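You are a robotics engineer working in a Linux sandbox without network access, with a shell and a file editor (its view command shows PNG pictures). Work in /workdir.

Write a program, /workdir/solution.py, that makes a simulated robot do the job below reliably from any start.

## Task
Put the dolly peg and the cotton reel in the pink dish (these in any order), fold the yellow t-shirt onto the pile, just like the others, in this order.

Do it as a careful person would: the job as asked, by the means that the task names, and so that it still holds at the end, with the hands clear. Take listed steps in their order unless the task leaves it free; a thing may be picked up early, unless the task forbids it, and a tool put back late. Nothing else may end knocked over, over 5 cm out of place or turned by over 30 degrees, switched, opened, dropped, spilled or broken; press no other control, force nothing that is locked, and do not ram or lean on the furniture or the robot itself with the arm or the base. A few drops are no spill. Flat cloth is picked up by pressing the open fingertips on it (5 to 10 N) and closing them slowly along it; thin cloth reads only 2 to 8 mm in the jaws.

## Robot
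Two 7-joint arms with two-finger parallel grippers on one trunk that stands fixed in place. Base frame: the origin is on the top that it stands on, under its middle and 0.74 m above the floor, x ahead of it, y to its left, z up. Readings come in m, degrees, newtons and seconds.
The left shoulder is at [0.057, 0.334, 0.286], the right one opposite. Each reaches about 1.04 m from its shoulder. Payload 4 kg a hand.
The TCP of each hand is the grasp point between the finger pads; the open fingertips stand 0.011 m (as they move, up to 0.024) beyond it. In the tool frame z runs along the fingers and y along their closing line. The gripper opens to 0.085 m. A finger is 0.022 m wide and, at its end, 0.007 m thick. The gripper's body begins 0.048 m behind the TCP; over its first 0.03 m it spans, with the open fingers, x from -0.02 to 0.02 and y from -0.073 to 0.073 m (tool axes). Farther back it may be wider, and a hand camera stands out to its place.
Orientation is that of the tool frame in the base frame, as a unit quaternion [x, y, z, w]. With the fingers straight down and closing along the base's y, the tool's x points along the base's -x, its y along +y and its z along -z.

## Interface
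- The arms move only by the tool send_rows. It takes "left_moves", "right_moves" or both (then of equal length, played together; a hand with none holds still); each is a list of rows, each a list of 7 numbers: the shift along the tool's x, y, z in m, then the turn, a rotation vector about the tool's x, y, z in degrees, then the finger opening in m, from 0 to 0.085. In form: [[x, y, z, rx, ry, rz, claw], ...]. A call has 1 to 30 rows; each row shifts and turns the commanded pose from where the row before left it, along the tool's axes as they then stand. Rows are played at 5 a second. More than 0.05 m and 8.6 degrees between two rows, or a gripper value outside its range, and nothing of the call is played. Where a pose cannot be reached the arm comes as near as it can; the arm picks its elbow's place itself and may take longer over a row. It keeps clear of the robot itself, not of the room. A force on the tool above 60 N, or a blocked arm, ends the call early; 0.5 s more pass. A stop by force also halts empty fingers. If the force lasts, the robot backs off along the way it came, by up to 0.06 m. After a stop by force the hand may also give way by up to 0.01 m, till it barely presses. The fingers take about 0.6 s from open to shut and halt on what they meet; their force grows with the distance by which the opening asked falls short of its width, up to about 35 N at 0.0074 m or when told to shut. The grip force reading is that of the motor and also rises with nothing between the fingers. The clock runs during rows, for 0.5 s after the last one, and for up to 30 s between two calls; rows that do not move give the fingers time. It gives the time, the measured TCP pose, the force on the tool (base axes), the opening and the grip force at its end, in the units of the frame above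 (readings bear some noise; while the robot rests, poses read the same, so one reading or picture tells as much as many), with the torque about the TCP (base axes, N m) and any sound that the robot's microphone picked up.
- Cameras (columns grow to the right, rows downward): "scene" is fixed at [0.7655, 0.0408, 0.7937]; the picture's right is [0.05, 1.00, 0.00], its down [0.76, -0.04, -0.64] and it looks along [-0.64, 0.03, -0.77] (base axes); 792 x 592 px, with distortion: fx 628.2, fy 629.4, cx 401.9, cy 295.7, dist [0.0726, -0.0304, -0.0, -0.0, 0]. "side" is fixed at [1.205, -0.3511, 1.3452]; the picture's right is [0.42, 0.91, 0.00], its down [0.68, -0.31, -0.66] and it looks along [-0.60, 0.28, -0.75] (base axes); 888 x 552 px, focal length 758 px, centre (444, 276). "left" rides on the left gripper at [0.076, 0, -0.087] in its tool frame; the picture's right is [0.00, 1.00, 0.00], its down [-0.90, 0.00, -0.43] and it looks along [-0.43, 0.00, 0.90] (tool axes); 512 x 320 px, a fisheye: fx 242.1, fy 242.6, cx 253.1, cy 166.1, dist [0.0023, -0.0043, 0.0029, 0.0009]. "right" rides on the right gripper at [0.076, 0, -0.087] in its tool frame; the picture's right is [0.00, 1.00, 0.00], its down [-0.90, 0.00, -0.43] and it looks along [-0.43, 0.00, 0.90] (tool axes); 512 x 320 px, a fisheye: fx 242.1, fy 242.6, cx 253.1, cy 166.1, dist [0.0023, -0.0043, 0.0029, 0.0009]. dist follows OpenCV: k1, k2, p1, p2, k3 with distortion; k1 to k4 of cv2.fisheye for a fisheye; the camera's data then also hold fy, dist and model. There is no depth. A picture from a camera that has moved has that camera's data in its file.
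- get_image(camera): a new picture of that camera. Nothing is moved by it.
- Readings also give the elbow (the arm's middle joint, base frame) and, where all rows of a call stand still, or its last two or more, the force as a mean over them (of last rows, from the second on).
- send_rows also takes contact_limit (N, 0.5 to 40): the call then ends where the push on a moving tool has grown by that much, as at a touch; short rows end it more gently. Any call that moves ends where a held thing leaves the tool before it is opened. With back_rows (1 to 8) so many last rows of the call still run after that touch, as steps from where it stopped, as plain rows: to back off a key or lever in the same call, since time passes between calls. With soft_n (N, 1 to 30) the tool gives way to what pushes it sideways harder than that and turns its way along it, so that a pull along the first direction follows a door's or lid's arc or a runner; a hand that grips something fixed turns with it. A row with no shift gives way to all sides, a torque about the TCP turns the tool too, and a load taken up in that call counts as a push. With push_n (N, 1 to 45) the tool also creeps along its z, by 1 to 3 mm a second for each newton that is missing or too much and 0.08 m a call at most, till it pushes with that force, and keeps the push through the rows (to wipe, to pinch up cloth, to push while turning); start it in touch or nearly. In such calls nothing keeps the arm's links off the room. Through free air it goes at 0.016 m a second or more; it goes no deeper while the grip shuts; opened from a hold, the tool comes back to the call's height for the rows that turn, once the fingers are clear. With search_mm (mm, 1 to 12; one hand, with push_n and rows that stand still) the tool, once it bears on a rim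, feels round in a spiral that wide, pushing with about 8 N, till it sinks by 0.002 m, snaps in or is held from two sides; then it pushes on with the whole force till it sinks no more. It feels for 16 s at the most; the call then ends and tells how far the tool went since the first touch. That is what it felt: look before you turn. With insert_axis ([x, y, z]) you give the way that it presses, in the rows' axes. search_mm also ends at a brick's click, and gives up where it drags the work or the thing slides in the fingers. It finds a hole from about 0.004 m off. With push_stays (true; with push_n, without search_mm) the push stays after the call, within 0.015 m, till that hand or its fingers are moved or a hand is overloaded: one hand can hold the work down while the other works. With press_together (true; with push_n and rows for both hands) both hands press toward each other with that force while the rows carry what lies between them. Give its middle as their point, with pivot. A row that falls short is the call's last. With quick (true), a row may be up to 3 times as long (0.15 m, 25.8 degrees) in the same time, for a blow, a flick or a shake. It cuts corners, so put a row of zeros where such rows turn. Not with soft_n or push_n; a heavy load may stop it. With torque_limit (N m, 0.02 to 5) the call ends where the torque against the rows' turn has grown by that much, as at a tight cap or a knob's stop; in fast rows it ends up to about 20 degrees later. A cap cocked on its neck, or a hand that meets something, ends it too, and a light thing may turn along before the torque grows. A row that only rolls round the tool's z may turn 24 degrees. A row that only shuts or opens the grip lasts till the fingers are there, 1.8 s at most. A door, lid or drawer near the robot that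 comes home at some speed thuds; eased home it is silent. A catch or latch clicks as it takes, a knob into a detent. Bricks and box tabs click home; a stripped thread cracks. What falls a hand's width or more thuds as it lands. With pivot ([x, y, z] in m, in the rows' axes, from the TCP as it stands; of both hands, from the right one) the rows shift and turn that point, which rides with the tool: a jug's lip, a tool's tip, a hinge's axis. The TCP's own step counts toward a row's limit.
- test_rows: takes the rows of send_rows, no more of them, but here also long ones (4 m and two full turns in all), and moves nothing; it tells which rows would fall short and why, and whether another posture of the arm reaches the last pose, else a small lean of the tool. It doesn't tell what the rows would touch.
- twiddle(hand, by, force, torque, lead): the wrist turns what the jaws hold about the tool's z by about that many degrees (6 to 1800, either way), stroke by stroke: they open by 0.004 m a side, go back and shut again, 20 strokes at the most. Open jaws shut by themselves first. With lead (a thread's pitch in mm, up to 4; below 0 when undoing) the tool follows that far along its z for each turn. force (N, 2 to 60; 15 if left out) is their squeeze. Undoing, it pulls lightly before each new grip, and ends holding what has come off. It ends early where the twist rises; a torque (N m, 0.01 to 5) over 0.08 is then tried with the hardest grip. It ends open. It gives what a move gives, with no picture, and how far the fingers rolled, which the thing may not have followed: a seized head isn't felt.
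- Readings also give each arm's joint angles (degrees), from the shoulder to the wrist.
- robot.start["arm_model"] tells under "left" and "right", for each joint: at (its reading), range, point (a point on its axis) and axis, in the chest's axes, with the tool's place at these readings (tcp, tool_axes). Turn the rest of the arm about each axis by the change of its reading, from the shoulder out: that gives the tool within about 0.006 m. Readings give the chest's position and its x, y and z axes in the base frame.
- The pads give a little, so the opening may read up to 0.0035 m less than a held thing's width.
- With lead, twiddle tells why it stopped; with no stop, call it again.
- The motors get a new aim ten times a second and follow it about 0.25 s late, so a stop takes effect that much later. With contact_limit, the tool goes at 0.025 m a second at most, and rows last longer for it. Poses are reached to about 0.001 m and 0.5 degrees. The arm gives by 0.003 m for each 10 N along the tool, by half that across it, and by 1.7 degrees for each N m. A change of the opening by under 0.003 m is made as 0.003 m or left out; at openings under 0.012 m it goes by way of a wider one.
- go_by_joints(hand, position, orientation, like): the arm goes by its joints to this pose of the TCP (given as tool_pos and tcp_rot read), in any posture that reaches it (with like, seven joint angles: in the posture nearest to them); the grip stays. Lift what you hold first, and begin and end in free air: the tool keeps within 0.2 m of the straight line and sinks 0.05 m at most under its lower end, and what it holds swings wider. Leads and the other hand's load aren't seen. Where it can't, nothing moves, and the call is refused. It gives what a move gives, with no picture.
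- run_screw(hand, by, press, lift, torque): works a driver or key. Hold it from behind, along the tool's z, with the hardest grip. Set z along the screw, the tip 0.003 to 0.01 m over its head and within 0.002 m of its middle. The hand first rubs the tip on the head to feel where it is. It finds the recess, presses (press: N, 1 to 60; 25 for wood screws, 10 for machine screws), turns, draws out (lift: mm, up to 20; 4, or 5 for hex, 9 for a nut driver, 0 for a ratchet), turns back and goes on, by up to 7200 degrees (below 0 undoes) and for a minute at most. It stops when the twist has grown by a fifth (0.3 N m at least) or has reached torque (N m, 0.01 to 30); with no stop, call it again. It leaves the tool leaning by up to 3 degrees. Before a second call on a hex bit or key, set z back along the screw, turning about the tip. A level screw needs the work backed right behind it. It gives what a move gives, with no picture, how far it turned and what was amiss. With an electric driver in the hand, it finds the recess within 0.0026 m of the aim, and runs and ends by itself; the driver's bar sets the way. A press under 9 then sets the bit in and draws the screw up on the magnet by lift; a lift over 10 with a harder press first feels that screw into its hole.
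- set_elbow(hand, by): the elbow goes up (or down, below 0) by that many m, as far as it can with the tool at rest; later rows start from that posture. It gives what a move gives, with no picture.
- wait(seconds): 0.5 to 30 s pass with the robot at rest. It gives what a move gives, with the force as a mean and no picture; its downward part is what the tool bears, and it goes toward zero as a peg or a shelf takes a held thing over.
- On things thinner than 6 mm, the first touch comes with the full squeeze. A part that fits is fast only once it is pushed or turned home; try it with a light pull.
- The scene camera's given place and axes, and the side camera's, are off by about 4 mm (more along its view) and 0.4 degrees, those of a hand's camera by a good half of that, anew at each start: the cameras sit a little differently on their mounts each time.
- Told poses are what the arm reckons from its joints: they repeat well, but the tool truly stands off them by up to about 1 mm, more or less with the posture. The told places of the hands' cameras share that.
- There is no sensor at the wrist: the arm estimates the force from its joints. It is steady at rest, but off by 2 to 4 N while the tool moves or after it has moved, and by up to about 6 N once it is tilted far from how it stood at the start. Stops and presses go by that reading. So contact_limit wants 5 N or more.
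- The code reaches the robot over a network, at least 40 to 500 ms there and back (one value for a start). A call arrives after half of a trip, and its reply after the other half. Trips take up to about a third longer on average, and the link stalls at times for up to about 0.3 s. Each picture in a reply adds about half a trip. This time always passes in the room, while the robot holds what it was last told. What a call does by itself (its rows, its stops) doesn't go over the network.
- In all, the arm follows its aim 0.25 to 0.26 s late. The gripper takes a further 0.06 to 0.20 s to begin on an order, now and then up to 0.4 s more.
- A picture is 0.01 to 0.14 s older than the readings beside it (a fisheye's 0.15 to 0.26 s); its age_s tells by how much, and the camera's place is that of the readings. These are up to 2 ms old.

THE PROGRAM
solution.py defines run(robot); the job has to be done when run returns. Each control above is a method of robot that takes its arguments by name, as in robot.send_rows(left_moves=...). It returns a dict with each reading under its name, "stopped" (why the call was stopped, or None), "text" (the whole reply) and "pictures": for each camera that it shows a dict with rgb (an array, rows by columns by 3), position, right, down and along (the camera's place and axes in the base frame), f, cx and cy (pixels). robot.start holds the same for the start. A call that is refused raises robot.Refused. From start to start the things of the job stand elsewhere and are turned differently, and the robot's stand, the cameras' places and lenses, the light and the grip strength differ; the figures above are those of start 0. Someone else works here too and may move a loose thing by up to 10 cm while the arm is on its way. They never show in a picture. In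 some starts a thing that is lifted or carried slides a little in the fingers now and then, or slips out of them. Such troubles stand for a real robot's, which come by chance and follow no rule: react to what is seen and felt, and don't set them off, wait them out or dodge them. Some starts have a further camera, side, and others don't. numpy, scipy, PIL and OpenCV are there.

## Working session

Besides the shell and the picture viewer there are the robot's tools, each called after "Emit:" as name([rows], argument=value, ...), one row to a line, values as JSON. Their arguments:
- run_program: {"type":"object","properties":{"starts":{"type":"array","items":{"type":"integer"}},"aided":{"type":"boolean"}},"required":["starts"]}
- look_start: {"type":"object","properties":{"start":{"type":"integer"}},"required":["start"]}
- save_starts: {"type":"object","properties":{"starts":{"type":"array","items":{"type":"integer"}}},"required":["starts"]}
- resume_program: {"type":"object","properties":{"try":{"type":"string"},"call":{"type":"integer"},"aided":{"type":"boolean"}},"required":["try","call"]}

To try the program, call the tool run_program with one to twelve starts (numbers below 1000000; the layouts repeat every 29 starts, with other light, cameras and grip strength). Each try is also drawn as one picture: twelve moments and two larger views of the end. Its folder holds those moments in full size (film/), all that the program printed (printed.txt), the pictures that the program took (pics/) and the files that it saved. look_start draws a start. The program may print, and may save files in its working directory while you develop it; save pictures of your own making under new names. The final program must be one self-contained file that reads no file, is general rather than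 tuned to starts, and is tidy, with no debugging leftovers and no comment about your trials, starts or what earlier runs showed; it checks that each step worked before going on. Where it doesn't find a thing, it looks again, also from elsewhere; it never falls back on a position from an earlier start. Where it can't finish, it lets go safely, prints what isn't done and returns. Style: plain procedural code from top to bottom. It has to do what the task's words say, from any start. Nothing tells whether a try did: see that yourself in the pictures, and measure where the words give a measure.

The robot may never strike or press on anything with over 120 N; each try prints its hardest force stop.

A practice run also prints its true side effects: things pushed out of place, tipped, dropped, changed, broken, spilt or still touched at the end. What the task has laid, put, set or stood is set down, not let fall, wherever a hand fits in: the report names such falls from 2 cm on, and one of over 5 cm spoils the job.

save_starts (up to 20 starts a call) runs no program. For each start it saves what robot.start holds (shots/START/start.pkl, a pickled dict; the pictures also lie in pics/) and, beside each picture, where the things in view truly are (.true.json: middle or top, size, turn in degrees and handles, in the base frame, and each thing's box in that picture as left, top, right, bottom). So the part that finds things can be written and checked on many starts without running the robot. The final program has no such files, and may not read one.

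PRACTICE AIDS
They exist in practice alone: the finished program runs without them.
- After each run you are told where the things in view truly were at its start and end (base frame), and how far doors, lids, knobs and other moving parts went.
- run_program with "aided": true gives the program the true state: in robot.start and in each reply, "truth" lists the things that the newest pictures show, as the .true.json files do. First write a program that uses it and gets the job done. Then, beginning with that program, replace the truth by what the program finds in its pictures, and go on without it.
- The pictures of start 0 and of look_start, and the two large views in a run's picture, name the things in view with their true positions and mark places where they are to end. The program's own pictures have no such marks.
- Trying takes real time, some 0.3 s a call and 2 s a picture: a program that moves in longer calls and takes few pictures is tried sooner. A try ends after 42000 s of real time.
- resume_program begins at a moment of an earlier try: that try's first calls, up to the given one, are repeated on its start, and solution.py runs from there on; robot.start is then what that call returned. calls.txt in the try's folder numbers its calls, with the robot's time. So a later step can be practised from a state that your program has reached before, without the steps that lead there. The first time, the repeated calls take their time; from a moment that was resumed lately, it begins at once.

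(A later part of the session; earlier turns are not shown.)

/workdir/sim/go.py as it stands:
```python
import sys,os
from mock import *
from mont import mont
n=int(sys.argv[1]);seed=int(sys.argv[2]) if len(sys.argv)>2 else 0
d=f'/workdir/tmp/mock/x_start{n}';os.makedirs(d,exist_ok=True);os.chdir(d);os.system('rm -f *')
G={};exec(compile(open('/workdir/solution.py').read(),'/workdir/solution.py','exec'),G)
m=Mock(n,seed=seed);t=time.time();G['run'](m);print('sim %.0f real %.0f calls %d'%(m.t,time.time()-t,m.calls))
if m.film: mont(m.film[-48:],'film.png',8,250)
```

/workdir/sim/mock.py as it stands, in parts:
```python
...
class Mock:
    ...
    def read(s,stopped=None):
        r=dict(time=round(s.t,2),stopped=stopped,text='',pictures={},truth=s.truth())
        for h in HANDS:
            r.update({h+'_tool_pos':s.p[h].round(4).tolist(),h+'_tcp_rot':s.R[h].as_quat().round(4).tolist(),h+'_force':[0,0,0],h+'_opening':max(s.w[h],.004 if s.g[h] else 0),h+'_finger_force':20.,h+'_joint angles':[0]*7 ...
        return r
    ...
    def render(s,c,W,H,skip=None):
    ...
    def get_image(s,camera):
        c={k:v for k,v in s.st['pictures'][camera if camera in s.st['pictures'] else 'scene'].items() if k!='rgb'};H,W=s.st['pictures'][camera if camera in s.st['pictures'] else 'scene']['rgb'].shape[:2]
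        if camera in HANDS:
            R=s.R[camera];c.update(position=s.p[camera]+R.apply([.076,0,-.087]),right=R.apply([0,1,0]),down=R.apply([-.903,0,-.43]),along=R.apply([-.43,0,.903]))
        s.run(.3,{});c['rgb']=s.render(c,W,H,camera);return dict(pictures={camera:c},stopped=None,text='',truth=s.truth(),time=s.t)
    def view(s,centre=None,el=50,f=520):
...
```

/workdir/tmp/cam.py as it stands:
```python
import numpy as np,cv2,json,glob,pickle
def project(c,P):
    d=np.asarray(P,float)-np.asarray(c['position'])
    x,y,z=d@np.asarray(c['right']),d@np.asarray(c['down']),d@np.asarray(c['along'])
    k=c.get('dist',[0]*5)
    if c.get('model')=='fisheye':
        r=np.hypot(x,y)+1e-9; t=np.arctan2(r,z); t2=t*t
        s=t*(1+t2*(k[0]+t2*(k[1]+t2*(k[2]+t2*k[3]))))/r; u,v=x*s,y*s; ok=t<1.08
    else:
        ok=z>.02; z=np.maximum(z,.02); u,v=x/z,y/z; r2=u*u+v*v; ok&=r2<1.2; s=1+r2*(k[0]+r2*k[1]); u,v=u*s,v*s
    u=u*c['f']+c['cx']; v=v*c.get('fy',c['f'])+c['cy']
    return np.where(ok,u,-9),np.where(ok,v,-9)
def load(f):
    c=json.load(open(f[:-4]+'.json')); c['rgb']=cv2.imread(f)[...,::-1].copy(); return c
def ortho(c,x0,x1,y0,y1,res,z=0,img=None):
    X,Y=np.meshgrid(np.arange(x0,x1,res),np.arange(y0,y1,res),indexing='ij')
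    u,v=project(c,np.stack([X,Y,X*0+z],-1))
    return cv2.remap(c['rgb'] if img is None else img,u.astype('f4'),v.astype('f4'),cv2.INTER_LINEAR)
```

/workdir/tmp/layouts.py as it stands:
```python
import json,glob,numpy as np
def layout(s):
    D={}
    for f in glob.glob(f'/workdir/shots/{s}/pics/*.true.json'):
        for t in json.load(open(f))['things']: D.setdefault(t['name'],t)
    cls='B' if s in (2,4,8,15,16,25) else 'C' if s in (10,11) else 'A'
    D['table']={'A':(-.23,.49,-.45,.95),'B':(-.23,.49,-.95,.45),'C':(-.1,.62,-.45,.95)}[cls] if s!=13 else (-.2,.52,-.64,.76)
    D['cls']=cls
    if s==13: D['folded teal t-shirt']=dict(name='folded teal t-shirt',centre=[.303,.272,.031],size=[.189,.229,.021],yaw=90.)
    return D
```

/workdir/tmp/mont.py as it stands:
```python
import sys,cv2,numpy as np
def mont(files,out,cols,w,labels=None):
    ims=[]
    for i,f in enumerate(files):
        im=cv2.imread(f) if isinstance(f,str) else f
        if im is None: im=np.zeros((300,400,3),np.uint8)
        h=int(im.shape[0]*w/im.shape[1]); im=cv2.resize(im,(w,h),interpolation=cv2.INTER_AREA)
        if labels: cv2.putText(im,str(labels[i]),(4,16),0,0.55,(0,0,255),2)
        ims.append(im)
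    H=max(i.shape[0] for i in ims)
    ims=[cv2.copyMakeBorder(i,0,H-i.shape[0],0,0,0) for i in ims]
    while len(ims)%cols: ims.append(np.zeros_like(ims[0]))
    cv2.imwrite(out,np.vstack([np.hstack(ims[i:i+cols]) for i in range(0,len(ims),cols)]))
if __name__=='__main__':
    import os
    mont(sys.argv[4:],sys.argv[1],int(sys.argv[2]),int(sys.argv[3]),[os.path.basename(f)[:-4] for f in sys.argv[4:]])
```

```bash
cd /workdir; python - <<'E'
s=open('sim/mock.py').read()
s=s.replace("c['rgb']=s.render(c,W,H,camera);return","c['rgb']=s.render(c,W,H,camera);s.pics=getattr(s,'pics',0)+1;cv2.imwrite('pic%03d_%s.png'%(s.pics,camera),c['rgb'][...,::-1]);return")
open('sim/mock.py','w').write(s)
E
cd sim; (python go.py 0 > /tmp/o0 2>&1 & python go.py 2 > /tmp/o2 2>&1; wait); cd ..; grep -A1 -E '^(41|42|44) ' tmp/mock/x_start0/log.txt; head -30 tmp/mock/x_start2/log.txt | cut -c1-150; python tmp/mont.py tmp/a.png 4 400 tmp/mock/x_start2/pic00[1-8]* tmp/mock/x_start0/pic01[1-4]*
```

```text
41 t=50.4 real=2 look_at/find/put_in_dish {'right_moves': 30}
      r [-0.0345, -0.3818, 0.2075] F[0, 0, 0] o0.0 g20.0 q[0, 0, 0, 0, 0, 0, 0]
42 t=52.4 real=2 look_at/find/put_in_dish {'right_moves': 7}
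      r [-0.087, -0.4362, 0.2085] F[0, 0, 0] o0.0 g20.0 q[0, 0, 0, 0, 0, 0, 0]
--
44 t=59.4 real=3 rest/find/put_in_dish {'right_moves': 30}
      r [0.38, -0.26, 0.384] F[0, 0, 0] o0.0 g20.0 q[0, 0, 0, 0, 0, 0, 0]
1 t=0.0 real=0 stand_up/survey {'hand': 'left'}
      l [0.38, 0.26, 0.384] F[0, 0, 0] o0.085 g20.0 q[0, 0, 0, 0, 0, 0, 0]
2 t=0.0 real=0 stand_up/survey {'hand': 'right'}
      r [0.38, -0.26, 0.384] F[0, 0, 0] o0.085 g20.0 q[0, 0, 0, 0, 0, 0, 0]
3 t=0.8 real=0 survey {'left_moves': 1, 'right_moves': 1}
      l [0.42, 0.26, 0.404] F[0, 0, 0] o0.0 g20.0 q[0, 0, 0, 0, 0, 0, 0]
      r [0.42, -0.26, 0.404] F[0, 0, 0] o0.0 g20.0 q[0, 0, 0, 0, 0, 0, 0]
4 t=1.2 real=0 take_picture/survey {'camera': 'left'}
5 t=1.5 real=0 take_picture/survey {'camera': 'right'}
6 t=3.5 real=1 survey {'left_moves': 7, 'right_moves': 7}
      l [0.42, 0.1, 0.404] F[0, 0, 0] o0.0 g20.0 q[0, 0, 0, 0, 0, 0, 0]
      r [0.42, -0.55, 0.404] F[0, 0, 0] o0.0 g20.0 q[0, 0, 0, 0, 0, 0, 0]
7 t=3.8 real=1 take_picture/survey {'camera': 'left'}
8 t=4.2 real=1 take_picture/survey {'camera': 'right'}
9 t=6.2 real=1 rest/survey {'left_moves': 7, 'right_moves': 7}
      l [0.38, 0.26, 0.384] F[0, 0, 0] o0.0 g20.0 q[0, 0, 0, 0, 0, 0, 0]
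      r [0.38, -0.26, 0.384] F[0, 0, 0] o0.0 g20.0 q[0, 0, 0, 0, 0, 0, 0]
table (array([-0.16, -0.95]), array([0.49, 0.45])) (array([-0.2 , -0.99]), array([0.74, 0.49]))
10 t=7.0 real=1 rest/find/find_pile {'left_moves': 1}
      l [0.38, 0.26, 0.384] F[0, 0, 0] o0.0 g20.0 q[0, 0, 0, 0, 0, 0, 0]
11 t=9.3 real=1 look_at/find/find_pile {'right_moves': 8}
      r [0.2844, -0.0091, 0.3267] F[0, 0, 0] o0.0 g20.0 q[0, 0, 0, 0, 0, 0, 0]
12 t=9.6 real=1 take_picture/look_at/find/find_pile {'camera': 'right'}
13 t=10.4 real=1 rest/find/find_pile {'left_moves': 1}
      l [0.38, 0.26, 0.384] F[0, 0, 0] o0.0 g20.0 q[0, 0, 0, 0, 0, 0, 0]
14 t=11.3 real=1 look_at/find/find_pile {'right_moves': 1}
      r [0.2848, -0.0074, 0.3267] F[0, 0, 0] o0.0 g20.0 q[0, 0, 0, 0, 0, 0, 0]
15 t=11.6 real=1 take_picture/look_at/find/find_pile {'camera': 'right'}
16 t=12.4 real=1 rest/find/find_pile {'left_moves': 1}
      l [0.38, 0.26, 0.384] F[0, 0, 0] o0.0 g20.0 q[0, 0, 0, 0, 0, 0, 0]
```

View /workdir/tmp/a.png

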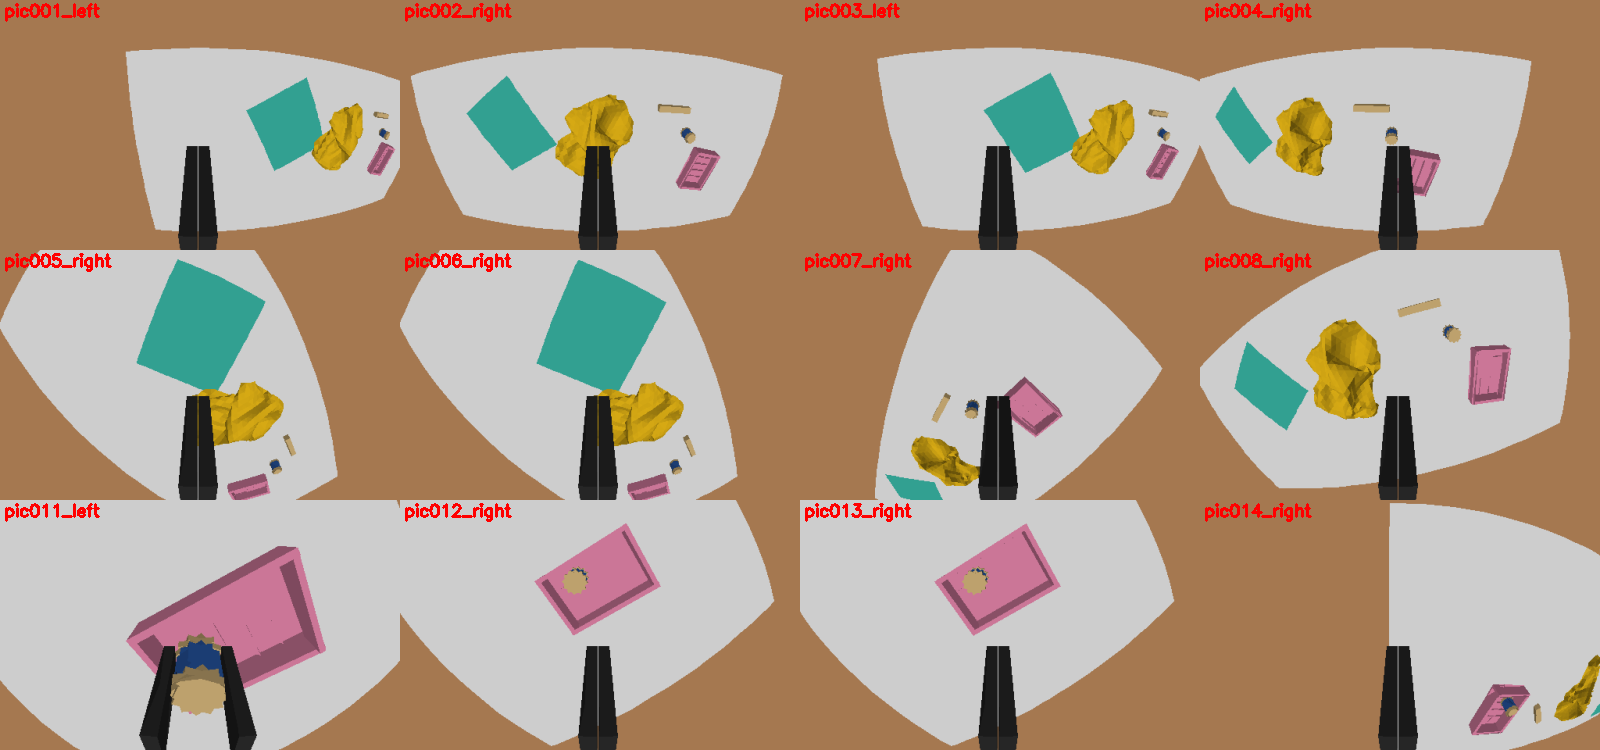

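```bash
cd /workdir; ls; ls sol sim tmp runs; wc -l sol/*; cat sol/build.sh; cat sol/dev.py; cat sol/1_motion.py
```

```text
pics
runs
shots
sim
sol
solution.py
start0
tmp
runs:
003_start13
004_start13
005_start1
005_start10
005_start11
005_start12
005_start2
005_start22
005_start24
005_start3
005_start5
005_start6
005_start8
005_start9
006_start100
006_start129
006_start13
006_start158
006_start187
006_start216
006_start245
006_start274
006_start42
006_start71
007_start2
008_start8

sim:
cloth.py
go.py
heap0.npy
jit.py
mock.py
t1.py
t2.py

sol:
1_motion.py
2_sight.py
3_things.py
9_run.py
build.sh
dev.py

tmp:
a.png
b.png
cam.py
clean.py
layouts.py
lib0.py
mock
mont.py
t.py
  244 sol/1_motion.py
  148 sol/2_sight.py
  335 sol/3_things.py
   34 sol/9_run.py
    1 sol/build.sh
   41 sol/dev.py
  803 total
cd /workdir/sol; cat [1-9]_*.py > /workdir/tmp/clean.py; cat /workdir/tmp/clean.py dev.py > /workdir/solution.py; python -c "import ast;ast.parse(open('/workdir/solution.py').read())"


import time as _time, json as _json, traceback as _tb
np.set_printoptions(precision=3, suppress=True, linewidth=220)
_T0 = _time.time()
def log(*a):
    with open('log.txt', 'a') as f: print(*a, file=f)
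def _truth(r):
    t = r.get('truth')
    return t if isinstance(t, list) else (t or {}).get('things', [])
class Spy:
    def __init__(s, robot): s.r = robot; s.start = robot.start; s.Refused = robot.Refused; s.n = 0; s.truth = {t['name']: t for t in _truth(robot.start)}
    def __getattr__(s, name):
        def call(**kw):
            import inspect
            who = '/'.join(f.function for f in inspect.stack(0)[1:5] if f.function not in ('move', 'set_grip', '<listcomp>', 'run', '_run'))
            s.n += 1
            try: r = getattr(s.r, name)(**kw)
            except s.Refused as e: log(s.n, name, who, 'REFUSED', e); raise
            for t in _truth(r): s.truth[t['name']] = t
            opts = {k: (len(v) if k.endswith('moves') else v) for k, v in kw.items() if k not in ('position', 'orientation', 'like')}
            line = f"{s.n} t={r.get('time', 0):.1f} real={_time.time() - _T0:.0f} {who} {opts}"
            if name == 'get_image':
                with open('state_%03d.json' % s.n, 'w') as f: _json.dump({'poses': {h: now[h].tolist() for h in HANDS}, 'open': {h: width_in(h) for h in HANDS}, 'gain': {h: g.tolist() for h, g in now['gain'].items()}, 'table': np.array(now['table']).tolist(), 'truth': _truth(r), 'who': who}, f)
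            elif 'left_tool_pos' in r:
                for h in HANDS:
                    if h + '_moves' in kw or kw.get('hand') == h:
                        line += f"\n      {h[0]} {r[h + '_tool_pos']} F{r[h + '_force']} o{r[h + '_opening']} g{r[h + '_finger_force']} q{[round(q) for q in r[h + '_joint angles']]}"
                if r['stopped']: line += '\n      STOP ' + str(r['stopped'])
                for l in r['text'].split('\n'):
                    if l and not l.startswith(('time', 'left_', 'right_', 'chest', 'truth')) and 'joints allow' not in l: line += '\n      # ' + l[:300]
            log(line)
            return r
        return call
_run = run
def run(robot):
    global SPY
    SPY = Spy(robot)
    try: _run(SPY)
    except Exception:
        log(_tb.format_exc()); print(_tb.format_exc()[-300:])
"""Put the dolly peg and the cotton reel in the dish, then fold the t-shirt onto the pile.

A hand's pose is [x, y, z, heading, lean x, lean y]: the place of the shut fingertips, the
direction of the hand's camera (the jaws close across it) and how the fingers lean from
straight down, in radians. A flat thing's frame is (origin, angle of its second axis).
"""
import cv2
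import numpy as np
from scipy.spatial.transform import Rotation

HANDS = ("left", "right")
OTHER = {"left": "right", "right": "left"}
SIDE = {"left": 1.0, "right": -1.0}
SHOULDER = {"left": np.array([0.06, 0.334, 0.286]), "right": np.array([0.06, -0.334, 0.286])}
TRUNK = np.array([-0.03, 0.0])
UPPER_ARM, FOREARM, HAND, TIP = 0.4208, 0.3143, 0.334, 0.024

# Balls that stand for a hand: place in the tool frame from the fingertips, and radius.
HAND_BALLS = np.array([
    [0, 0, -0.02, 0.02], [0, 0.035, -0.08, 0.03], [0, -0.035, -0.08, 0.03],
    [0, 0, -0.14, 0.045], [0, 0, -0.2, 0.045], [0, 0, -0.27, 0.048], [0, 0, -HAND, 0.052],
    [0.076, 0, -0.115, 0.022], [0.055, 0.02, -0.2, 0.033], [0.055, -0.02, -0.2, 0.033]])
RADII = np.r_[HAND_BALLS[:, 3], [0.046] * 4, [0.056], [0.046] * 4, [0.056], [0.047] * 4]

now = {}  # what is known at present: readings, grips, pictures and the things found


# ---------------------------------------------------------------- geometry

def unit(angle):
    return np.array([np.cos(angle), np.sin(angle)])


def bearing(vector):
    return np.arctan2(vector[1], vector[0])


def wrap(angle, period=2 * np.pi):
    return (angle + period / 2) % period - period / 2


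def place(frame, points):
    """Base coordinates of points given across and along a flat thing."""
    origin, angle = frame
    return origin + np.asarray(points) @ np.array([unit(angle - np.pi / 2), unit(angle)])


def local(frame, points):
    origin, angle = frame
    return (np.asarray(points) - origin) @ np.array([unit(angle - np.pi / 2), unit(angle)]).T


def rectangle(size):
    return np.array([[1, 1], [1, -1], [-1, -1], [-1, 1]]) * np.array(size) / 2


def gap_to(frame, size, points):
    """How far points lie outside a rectangle (below zero inside it)."""
    out = np.abs(local(frame, points)) - np.array(size) / 2
    return np.linalg.norm(np.maximum(out, 0), axis=-1) + np.minimum(out.max(axis=-1), 0)


# ---------------------------------------------------------------- the arms

def rotation(poses):
    poses = np.atleast_2d(poses)
    zero = np.zeros(len(poses))
    lean = Rotation.from_rotvec(np.c_[poses[:, 5], -poses[:, 4], zero])
    return lean * Rotation.from_quat(np.c_[np.cos(poses[:, 3] / 2), np.sin(poses[:, 3] / 2), zero, zero])


def note(reply):
    """Keep the readings of a reply, with each hand's pose in this program's terms."""
    now["reply"] = reply
    for hand in HANDS:
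        turn = Rotation.from_quat(reply[hand + "_tcp_rot"])
        axis = turn.apply([0, 0, 1])
        tip = np.array(reply[hand + "_tool_pos"]) + TIP * axis
        lean = np.arccos(np.clip(-axis[2], -1, 1)) * unit(bearing(axis))
        camera = (Rotation.from_rotvec([-lean[1], lean[0], 0]) * turn).apply([1, 0, 0])
        outward = bearing(tip - HAND * axis - SHOULDER[hand])
        now[hand] = np.r_[tip, outward + wrap(bearing(camera) - outward), lean]
    return reply


def skeleton(hand, poses):
    """Centres of the balls that stand for an arm with its elbow up, for each pose."""
    poses = np.atleast_2d(poses)
    axes = rotation(poses).as_matrix()
    balls = poses[:, None, :3] + np.einsum("nij,kj->nki", axes, HAND_BALLS[:, :3])
    shoulder, wrist = SHOULDER[hand], balls[:, 6]
    span = wrist - shoulder
    flat, far = np.linalg.norm(span[:, :2], axis=1) + 1e-9, np.linalg.norm(span, axis=1)
    opening = (UPPER_ARM ** 2 + far ** 2 - FOREARM ** 2) / (2 * UPPER_ARM * far)
    rise = np.arctan2(span[:, 2], flat) + np.arccos(np.clip(opening, -1, 1))
    elbow = shoulder + UPPER_ARM * np.c_[span[:, :2] * (np.cos(rise) / flat)[:, None], np.sin(rise)]
    share = np.arange(1, 6)[None, :, None] / 5
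    column = shoulder * np.c_[np.ones((4, 2)), [0.75, 0.5, 0.25, 0.05]]
    return np.concatenate([balls, wrist[:, None] + (elbow - wrist)[:, None] * share,
                           elbow[:, None] + (shoulder - elbow)[:, None] * share,
                           np.broadcast_to(column, (len(poses), 4, 3))], axis=1)


def strain(hand, poses, other_pose=None):
    """Cost of poses for nearing a joint limit, the robot, the table or a wall; 1 is tight."""
    poses = np.atleast_2d(poses)
    balls = skeleton(hand, poses)
    wrist, elbow = balls[:, 6], balls[:, 14]
    span = wrist - SHOULDER[hand]
    far = np.linalg.norm(span, axis=1)
    bend = np.arccos(np.clip(np.sum((wrist - elbow) * (poses[:, :3] - wrist), axis=1) / FOREARM / HAND, -1, 1))
    roll = poses[:, 3] - np.arctan2(span[:, 1], span[:, 0])
    excess = [(far - 0.70) / 0.022, (0.29 - far) / 0.025, (bend - 1.85) / 0.15, (0.3 - bend) / 0.3,
              (0.16 - np.linalg.norm(span[:, :2], axis=1)) / 0.06, (np.abs(roll) - 2.5) / 0.4]
    cost = sum(np.maximum(term, 0) ** 2 for term in excess)

    def crowding(gaps, wanted):
        return np.maximum(1 - gaps.reshape(len(poses), -1).min(axis=1) / wanted, 0) ** 2

    def between(mine, fixed, radii):
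        squares = (mine ** 2).sum(-1)[..., None] + (fixed ** 2).sum(-1) - 2 * mine @ fixed.T
        return np.sqrt(np.maximum(squares, 0)) - RADII[:mine.shape[1], None] - radii

    moving, radii = balls[:, :19], RADII[:19]
    others = skeleton(OTHER[hand], now[OTHER[hand]] if other_pose is None else other_pose)[0]
    cost += 3 * crowding(between(moving, others, RADII), 0.05)
    cost += 3 * crowding(between(balls[:, :10], balls[0, 19:], RADII[19:]), 0.035)
    cost += 3 * crowding(np.linalg.norm(moving[..., :2] - TRUNK, axis=2) - radii - 0.035, 0.04)
    cost += 3 * crowding(moving[:, 1:, 2] - radii[1:], 0.025)
    low, high = now["room"]
    inside = np.minimum(moving[..., :2] - low, high - moving[..., :2]).min(axis=2)
    return cost + 3 * crowding(inside - radii, 0.03)


def easiest(hand, poses, other_pose=None, extra=0.0):
    """The least strained of some poses, upright ones first, and its cost."""
    poses = np.asarray(poses)
    cost = strain(hand, poses, other_pose) + 0.6 * (poses[:, 4:] ** 2).sum(axis=1) + extra
    return poses[np.argmin(cost)].copy(), cost.min()


def level_poses(point, headings, pitches=np.radians(np.arange(-52, 53, 4))):
    """Poses at a point that keep both fingertips equally high, either way round."""
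    return np.array([[*point, heading, *(pitch * unit(heading))]
                     for given in headings for heading in wrap(given, np.pi) + np.pi * np.array([-1, 0, 1])
                     for pitch in pitches])


def relax(hand, pose, before, other_pose):
    """The pose with the lean, not far from the one before, that eases the arm most."""
    steps = np.radians([-27, -19, -12, -7, -3, 0, 3, 7, 12, 19, 27])
    change = np.stack(np.meshgrid(steps, steps), axis=-1).reshape(-1, 2)
    poses = np.c_[np.tile(pose[:4], (len(change), 1)), before[4:6] + change]
    return easiest(hand, poses, other_pose, 0.6 * (change ** 2).sum(axis=1))[0]


def plan(ways):
    """Poses and openings, close together, along the hands' ways.

    A way is a list of (target, opening). A target is [x, y, z], with a heading, or with a
    heading and a lean; None keeps the pose or the opening.
    """
    last = {hand: np.r_[now[hand], now["grip"][hand]] for hand in HANDS}
    track = [dict(last)]
    for leg in zip(*ways.values()):
        begin, goal, given = dict(last), {}, {}
        for hand, (target, opening) in zip(ways, leg):
            target = last[hand][:6] if target is None else np.asarray(target, float)
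            goal[hand] = np.r_[target, last[hand][len(target):6], last[hand][6] if opening is None else opening]
            given[hand] = len(target) == 6
        parts = max(max(np.linalg.norm(goal[hand][:3] - begin[hand][:3]) / 0.08,
                        abs(goal[hand][3] - begin[hand][3]) / 0.5, 1) for hand in ways)
        for share in np.linspace(0, 1, int(np.ceil(parts)) + 1)[1:]:
            ahead = {hand: begin[hand] + share * (goal[hand] - begin[hand]) for hand in ways}
            for hand in ways:
                pose = ahead[hand][:6]
                if not given[hand]:
                    pose = relax(hand, pose, last[hand], last[OTHER[hand]][:6])
                elif share < 1 and strain(hand, pose, last[OTHER[hand]][:6])[0] > 0.6:
                    pose = relax(hand, pose, pose, last[OTHER[hand]][:6])
                last[hand] = np.r_[pose, goal[hand][6]]
            track.append(dict(last))
    return {hand: np.array([step[hand] for step in track]) for hand in ways}


def move(robot, ways, pace=0.045, **options):
    """Play the ways of one or both hands; true if they ran to their ends."""
    tracks = plan(ways)
    rows_needed = 0
    for track in tracks.values():
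        turns = rotation(track)
        tcp = track[:, :3] - TIP * turns.apply([0, 0, 1])
        rows_needed = np.maximum(rows_needed, np.maximum(
            np.linalg.norm(np.diff(tcp, axis=0), axis=1) / pace, (turns[:-1].inv() * turns[1:]).magnitude() / 0.135))
    clock = np.r_[0, np.cumsum(rows_needed + 1e-3)]
    ticks = np.linspace(0, clock[-1], int(np.ceil(clock[-1])) + 1)
    rows = {}
    for hand, track in tracks.items():
        poses = np.array([np.interp(ticks, clock, column) for column in track[:, :6].T]).T
        openings = track[np.minimum(np.searchsorted(clock, ticks[1:]), len(track) - 1), 6]
        turns = rotation(poses)
        shifts = turns[:-1].inv().apply(np.diff(poses[:, :3] - TIP * turns.apply([0, 0, 1]), axis=0))
        rows[hand] = np.c_[shifts, np.degrees((turns[:-1].inv() * turns[1:]).as_rotvec()), openings]
    for first in range(0, len(ticks) - 1, 30):
        part = {hand + "_moves": rows[hand][first:first + 30].tolist() for hand in ways}
        reply = note(robot.send_rows(**part, **options))
        for hand in ways:
            now["grip"][hand] = part[hand + "_moves"][-1][6]
        if reply["stopped"]:
            return False
    return all(np.linalg.norm(now[hand][:3] - tracks[hand][-1, :3]) < 0.012 for hand in ways)


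def set_grip(robot, openings, **options):
    """Stand still and take each hand through its list of openings."""
    rows = {hand + "_moves": [[0, 0, 0, 0, 0, 0, float(width)] for width in widths]
            for hand, widths in openings.items()}
    for hand, widths in openings.items():
        now["grip"][hand] = widths[-1]
    return not note(robot.send_rows(**rows, **options))["stopped"]


def width_in(hand):
    return now["reply"][hand + "_opening"]


def raised(pose, by):
    return np.asarray(pose, float) + np.r_[0, 0, by, np.zeros(len(pose) - 3)]


def at_height(pose, height):
    return raised(pose, height - pose[2])


def rest_pose(hand):
    return np.array([0.38, SIDE[hand] * 0.26, 0.36, 0.0, 0.0, 0.0])


def stand_up(robot, hand):
    """Bring a free hand to its rest pose, with the elbow up and the camera outward."""
    pose = rest_pose(hand)
    note(robot.go_by_joints(hand=hand, position=raised(pose, TIP)[:3].tolist(),
                            orientation=rotation(pose).as_quat()[0].tolist(),
                            like=[SIDE[hand] * 13, 0, 0, 95, 0, 85, -SIDE[hand] * 13]))
```

```bash
cd /workdir; cat sol/2_sight.py; cat sol/9_run.py
```

```text
# ---------------------------------------------------------------- seeing

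# Hue from, hue to (0 to 180) and least saturation, once the table is made grey.
COLOURS = {"yellow": (19, 34, 140), "pink": (150, 178, 45), "teal": (70, 96, 70),
           "blue": (97, 125, 70), "wood": (8, 28, 50), "any": (0, 180, 60)}


def pixels_of(picture, points):
    """Where points fall in a hand camera's picture, and whether they are in view."""
    ray = points - np.asarray(picture["position"], np.float32)
    x, y, z = (ray @ np.asarray(picture[axis], np.float32) for axis in ("right", "down", "along"))
    off = np.hypot(x, y) + 1e-9
    angle = np.arctan2(off, z)
    scale = angle * np.polyval([*picture["dist"][::-1], 1], angle ** 2) / off
    column, row = x * scale * picture["f"] + picture["cx"], y * scale * picture["fy"] + picture["cy"]
    height, width = picture["rgb"].shape[:2]
    seen = (angle < 1.05) & (column > 1) & (column < width - 2) & (row > 1) & (row < height - 2)
    return column.astype(np.float32), row.astype(np.float32), seen


def take_picture(robot, hand):
    """A hand camera's picture with the table made grey and the robot's own parts marked."""
    picture = dict(robot.get_image(camera=hand)["pictures"][hand])
    rgb = picture["rgb"].astype(np.float32)
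    if hand not in now["gain"]:
        patch = np.stack(np.meshgrid(np.arange(0.16, 0.42, 0.01), SIDE[hand] * np.arange(-0.1, 0.38, 0.01), [0]), -1)
        column, row, seen = pixels_of(picture, patch.reshape(-1, 3))
        samples = rgb[row[seen].astype(int), column[seen].astype(int)]
        dimmest = samples.min(axis=1)
        now["gain"][hand] = 190 / np.median(samples[dimmest >= np.percentile(dimmest, 60)], axis=0)
    picture["rgb"] = np.clip(rgb * now["gain"][hand], 0, 255).astype(np.uint8)
    hsv = cv2.cvtColor(cv2.blur(picture["rgb"], (3, 3)), cv2.COLOR_RGB2HSV)
    hidden = (hsv[..., 2] < 75) & (hsv[..., 1] < 110)
    _, labels = cv2.connectedComponents(cv2.morphologyEx(hidden.astype(np.uint8), cv2.MORPH_OPEN, np.ones((3, 3))))
    hidden = cv2.dilate((hidden & np.isin(labels, labels[-3][labels[-3] > 0])).astype(np.uint8), np.ones((7, 7)))
    pose, half = now[hand], width_in(hand) / 2
    for sign in (1, -1):
        finger = np.array([[x, sign * y, z] for x in (-0.013, 0.013) for y in (half - 0.002, half + 0.011)
                           for z in (0.002, -0.05)])
        column, row, _ = pixels_of(picture, pose[:3] + rotation(pose).apply(finger))
        cv2.fillConvexPoly(hidden, cv2.convexHull(np.c_[column, row].astype(np.int32)), 1)
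    balls = np.r_[skeleton(OTHER[hand], now[OTHER[hand]])[0], skeleton(hand, pose)[0, 15:]]
    for centre, radius in zip(balls, np.r_[RADII, RADII[15:]]):
        ray = centre - picture["position"]
        if ray @ picture["along"] > 0.2 * np.linalg.norm(ray):
            side = np.cross(ray, picture["down"])
            rim = np.array([side, np.cross(ray, side)])
            rim = unit(np.arange(0, 6.28, 0.4)).T @ (rim / np.linalg.norm(rim, axis=1)[:, None])
            column, row, _ = pixels_of(picture, centre + 1.1 * radius * rim)
            cv2.fillPoly(hidden, [np.c_[column, row].astype(np.int32)], 1)
    picture["hidden"] = hidden
    return picture


def from_above(picture, centre, reach, height, cell):
    """The picture laid onto a level plane around a centre; rows run along x, columns along y."""
    reach = np.broadcast_to(reach, 2)
    x, y = (np.arange(c - r, c + r, cell, dtype=np.float32) for c, r in zip(centre, reach))
    points = np.stack(np.broadcast_arrays(x[:, None], y[None], np.float32(height)), axis=-1)
    column, row, seen = pixels_of(picture, points)
    rgb = cv2.remap(picture["rgb"], column, row, cv2.INTER_LINEAR)
    seen &= cv2.remap(picture["hidden"], column, row, cv2.INTER_NEAREST) == 0
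    low, high = now["table"]
    on_table = ((points[..., :2] > low) & (points[..., :2] < high)).all(axis=-1)
    return {"rgb": rgb, "hsv": cv2.cvtColor(rgb, cv2.COLOR_RGB2HSV), "xy": points[..., :2],
            "seen": seen, "known": seen & on_table, "cell": cell}


def coloured(view, *names):
    hue, saturation, value = np.moveaxis(view["hsv"], -1, 0)
    mask = np.zeros(hue.shape, bool)
    for name in names:
        first, last, least = COLOURS[name]
        mask |= (hue >= first) & (hue <= last) & (saturation >= least) & (value > 35)
    return mask & view["known"]


def grown(view, mask, by):
    size = 2 * max(int(round(abs(by) / view["cell"])), 1) + 1
    disc = cv2.getStructuringElement(cv2.MORPH_ELLIPSE, (size, size))
    return (cv2.dilate if by > 0 else cv2.erode)(mask.astype(np.uint8), disc) > 0


def blobs(view, mask, least_area):
    """The connected parts of a mask that are large enough, largest first."""
    count, labels, stats, _ = cv2.connectedComponentsWithStats(mask.astype(np.uint8))
    order = sorted(range(1, count), key=lambda k: -stats[k, cv2.CC_STAT_AREA])
    return [labels == k for k in order if stats[k, cv2.CC_STAT_AREA] * view["cell"] ** 2 >= least_area]


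def box_of(points):
    """Frame (second axis along the longer side) and size of the least rectangle round points."""
    centre, size, degrees = cv2.minAreaRect(np.asarray(points * 1000, np.float32))
    angle = np.radians(degrees + (90 if size[1] > size[0] else 0))
    return (np.array(centre) / 1000, angle), np.sort(size) / 1000


def painted(view, outline):
    """The mask of an outline given in base coordinates."""
    mask = np.zeros(view["known"].shape, np.uint8)
    corners = (outline - view["xy"][0, 0])[:, ::-1] / view["cell"]
    return cv2.fillPoly(mask, [np.round(corners * 8).astype(np.int32)], 1, shift=3) > 0


def overlap(view, mask, outline):
    shape = painted(view, outline) & view["known"]
    return (shape & mask).sum() / max((shape | mask).sum(), 1)


def match(view, mask, outline, angles):
    """The frame in which an outline covers a mask best, and how well (up to 1)."""
    cell = view["cell"]
    evidence = cv2.GaussianBlur(np.where(mask, 1.0, -1.0 * view["known"]).astype(np.float32), (0, 0), 0.004 / cell)
    best = (-np.inf, None)
    for angle in angles:
        corners = place((np.zeros(2), angle), outline) / cell
        low = np.floor(corners.min(axis=0))
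        stamp = np.zeros((np.ceil(corners.max(axis=0)) - low + 1).astype(int), np.uint8)
        cv2.fillPoly(stamp, [np.round((corners - low)[:, ::-1] * 8).astype(np.int32)], 255, cv2.LINE_AA, 3)
        score = cv2.filter2D(evidence, -1, stamp.astype(np.float32), anchor=(0, 0), borderType=cv2.BORDER_CONSTANT)
        spot = np.unravel_index(np.argmax(score), score.shape)
        if score[spot] > best[0]:
            best = (score[spot], (view["xy"][spot] - low * cell, angle))
    return best[1], overlap(view, mask, place(best[1], outline))


def table_edge(views, axis, band, begin, sign):
    """The first long, sharp edge across an axis that is met from a place outward."""
    profiles = []
    for view in views:
        shade = cv2.GaussianBlur(np.log(view["rgb"].astype(np.float32) + 10), (0, 0), 0.7)
        step = np.roll(shade, 2, axis) - np.roll(shade, -2, axis)
        step -= (np.roll(step, 4, axis) + np.roll(step, -4, axis)) / 2
        plain = grown(view, view["seen"] & ~coloured(view, "yellow", "pink", "teal"), -0.025)
        across = view["xy"][..., 1 - axis]
        usable = plain & (across > band[0]) & (across < band[1])
        median = np.ma.median(np.ma.masked_where(np.dstack([~usable] * 3), step), axis=1 - axis)
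        strength = np.ma.sqrt((median ** 2).sum(axis=-1))
        profiles.append(np.ma.masked_where(usable.sum(axis=1 - axis) * view["cell"] < 0.2, strength))
    profile = np.ma.stack(profiles).mean(axis=0).filled(0)
    places = np.moveaxis(views[0]["xy"][..., axis], axis, 0)[:, 0]
    order = [k for k in np.argsort(sign * places) if sign * (places[k] - begin) > 0]
    for n, k in enumerate(order):
        if profile[k] > 0.07:
            return float(places[max(order[n:n + 7], key=lambda j: profile[j])])
    return None


def begin(robot):
    now.clear()
    now.update(grip={hand: 0.085 for hand in HANDS}, gain={}, pictures=[],
               table=(np.array([-0.16, -0.4]), np.array([0.5, 0.4])),
               room=(np.array([-0.2, -0.44]), np.array([0.6, 0.44])))
    note(robot.start)


def run(robot):
    begin(robot)
    survey(robot)
    log('table', now['table'], now['room'])
    now['pile'] = find_pile(robot)
    log('pile', now['pile'][0], np.degrees(now['pile'][1]))
    heap = find(robot, 'shirt')
    view = from_above(now['latest'], heap[0], 0.2, 0.025, 0.01)
    obstacles = view['xy'][coloured(view, 'yellow', 'teal')]
    for name in ('reel', 'peg'):
        ok = put_in_dish(robot, name)
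        log(name, ok, now.get('dish'))
        print(name, ok, end=' ')
    low, high = now['table']
    side = np.sign(now['pile'][0][1] - (low[1] + high[1]) / 2)
    edge = (side * place(now['pile'], rectangle(PILE_SIZE))[:, 1]).min()
    mid = side * min(0, edge - 0.26)
    home = now['dish']
    zone = ((np.array([0.35, mid]), np.pi / 2), (0.52, 0.56))
    print('room', make_room(robot, zone, obstacles), np.round(now['dish'][0], 2), end=' ')
    log('parked', now['dish'])
    if np.linalg.norm(now['dish'][0] - home[0]) > 0.02:
        print('back', slide_dish(robot, [home], [0]))
    rest(robot, HANDS)
```

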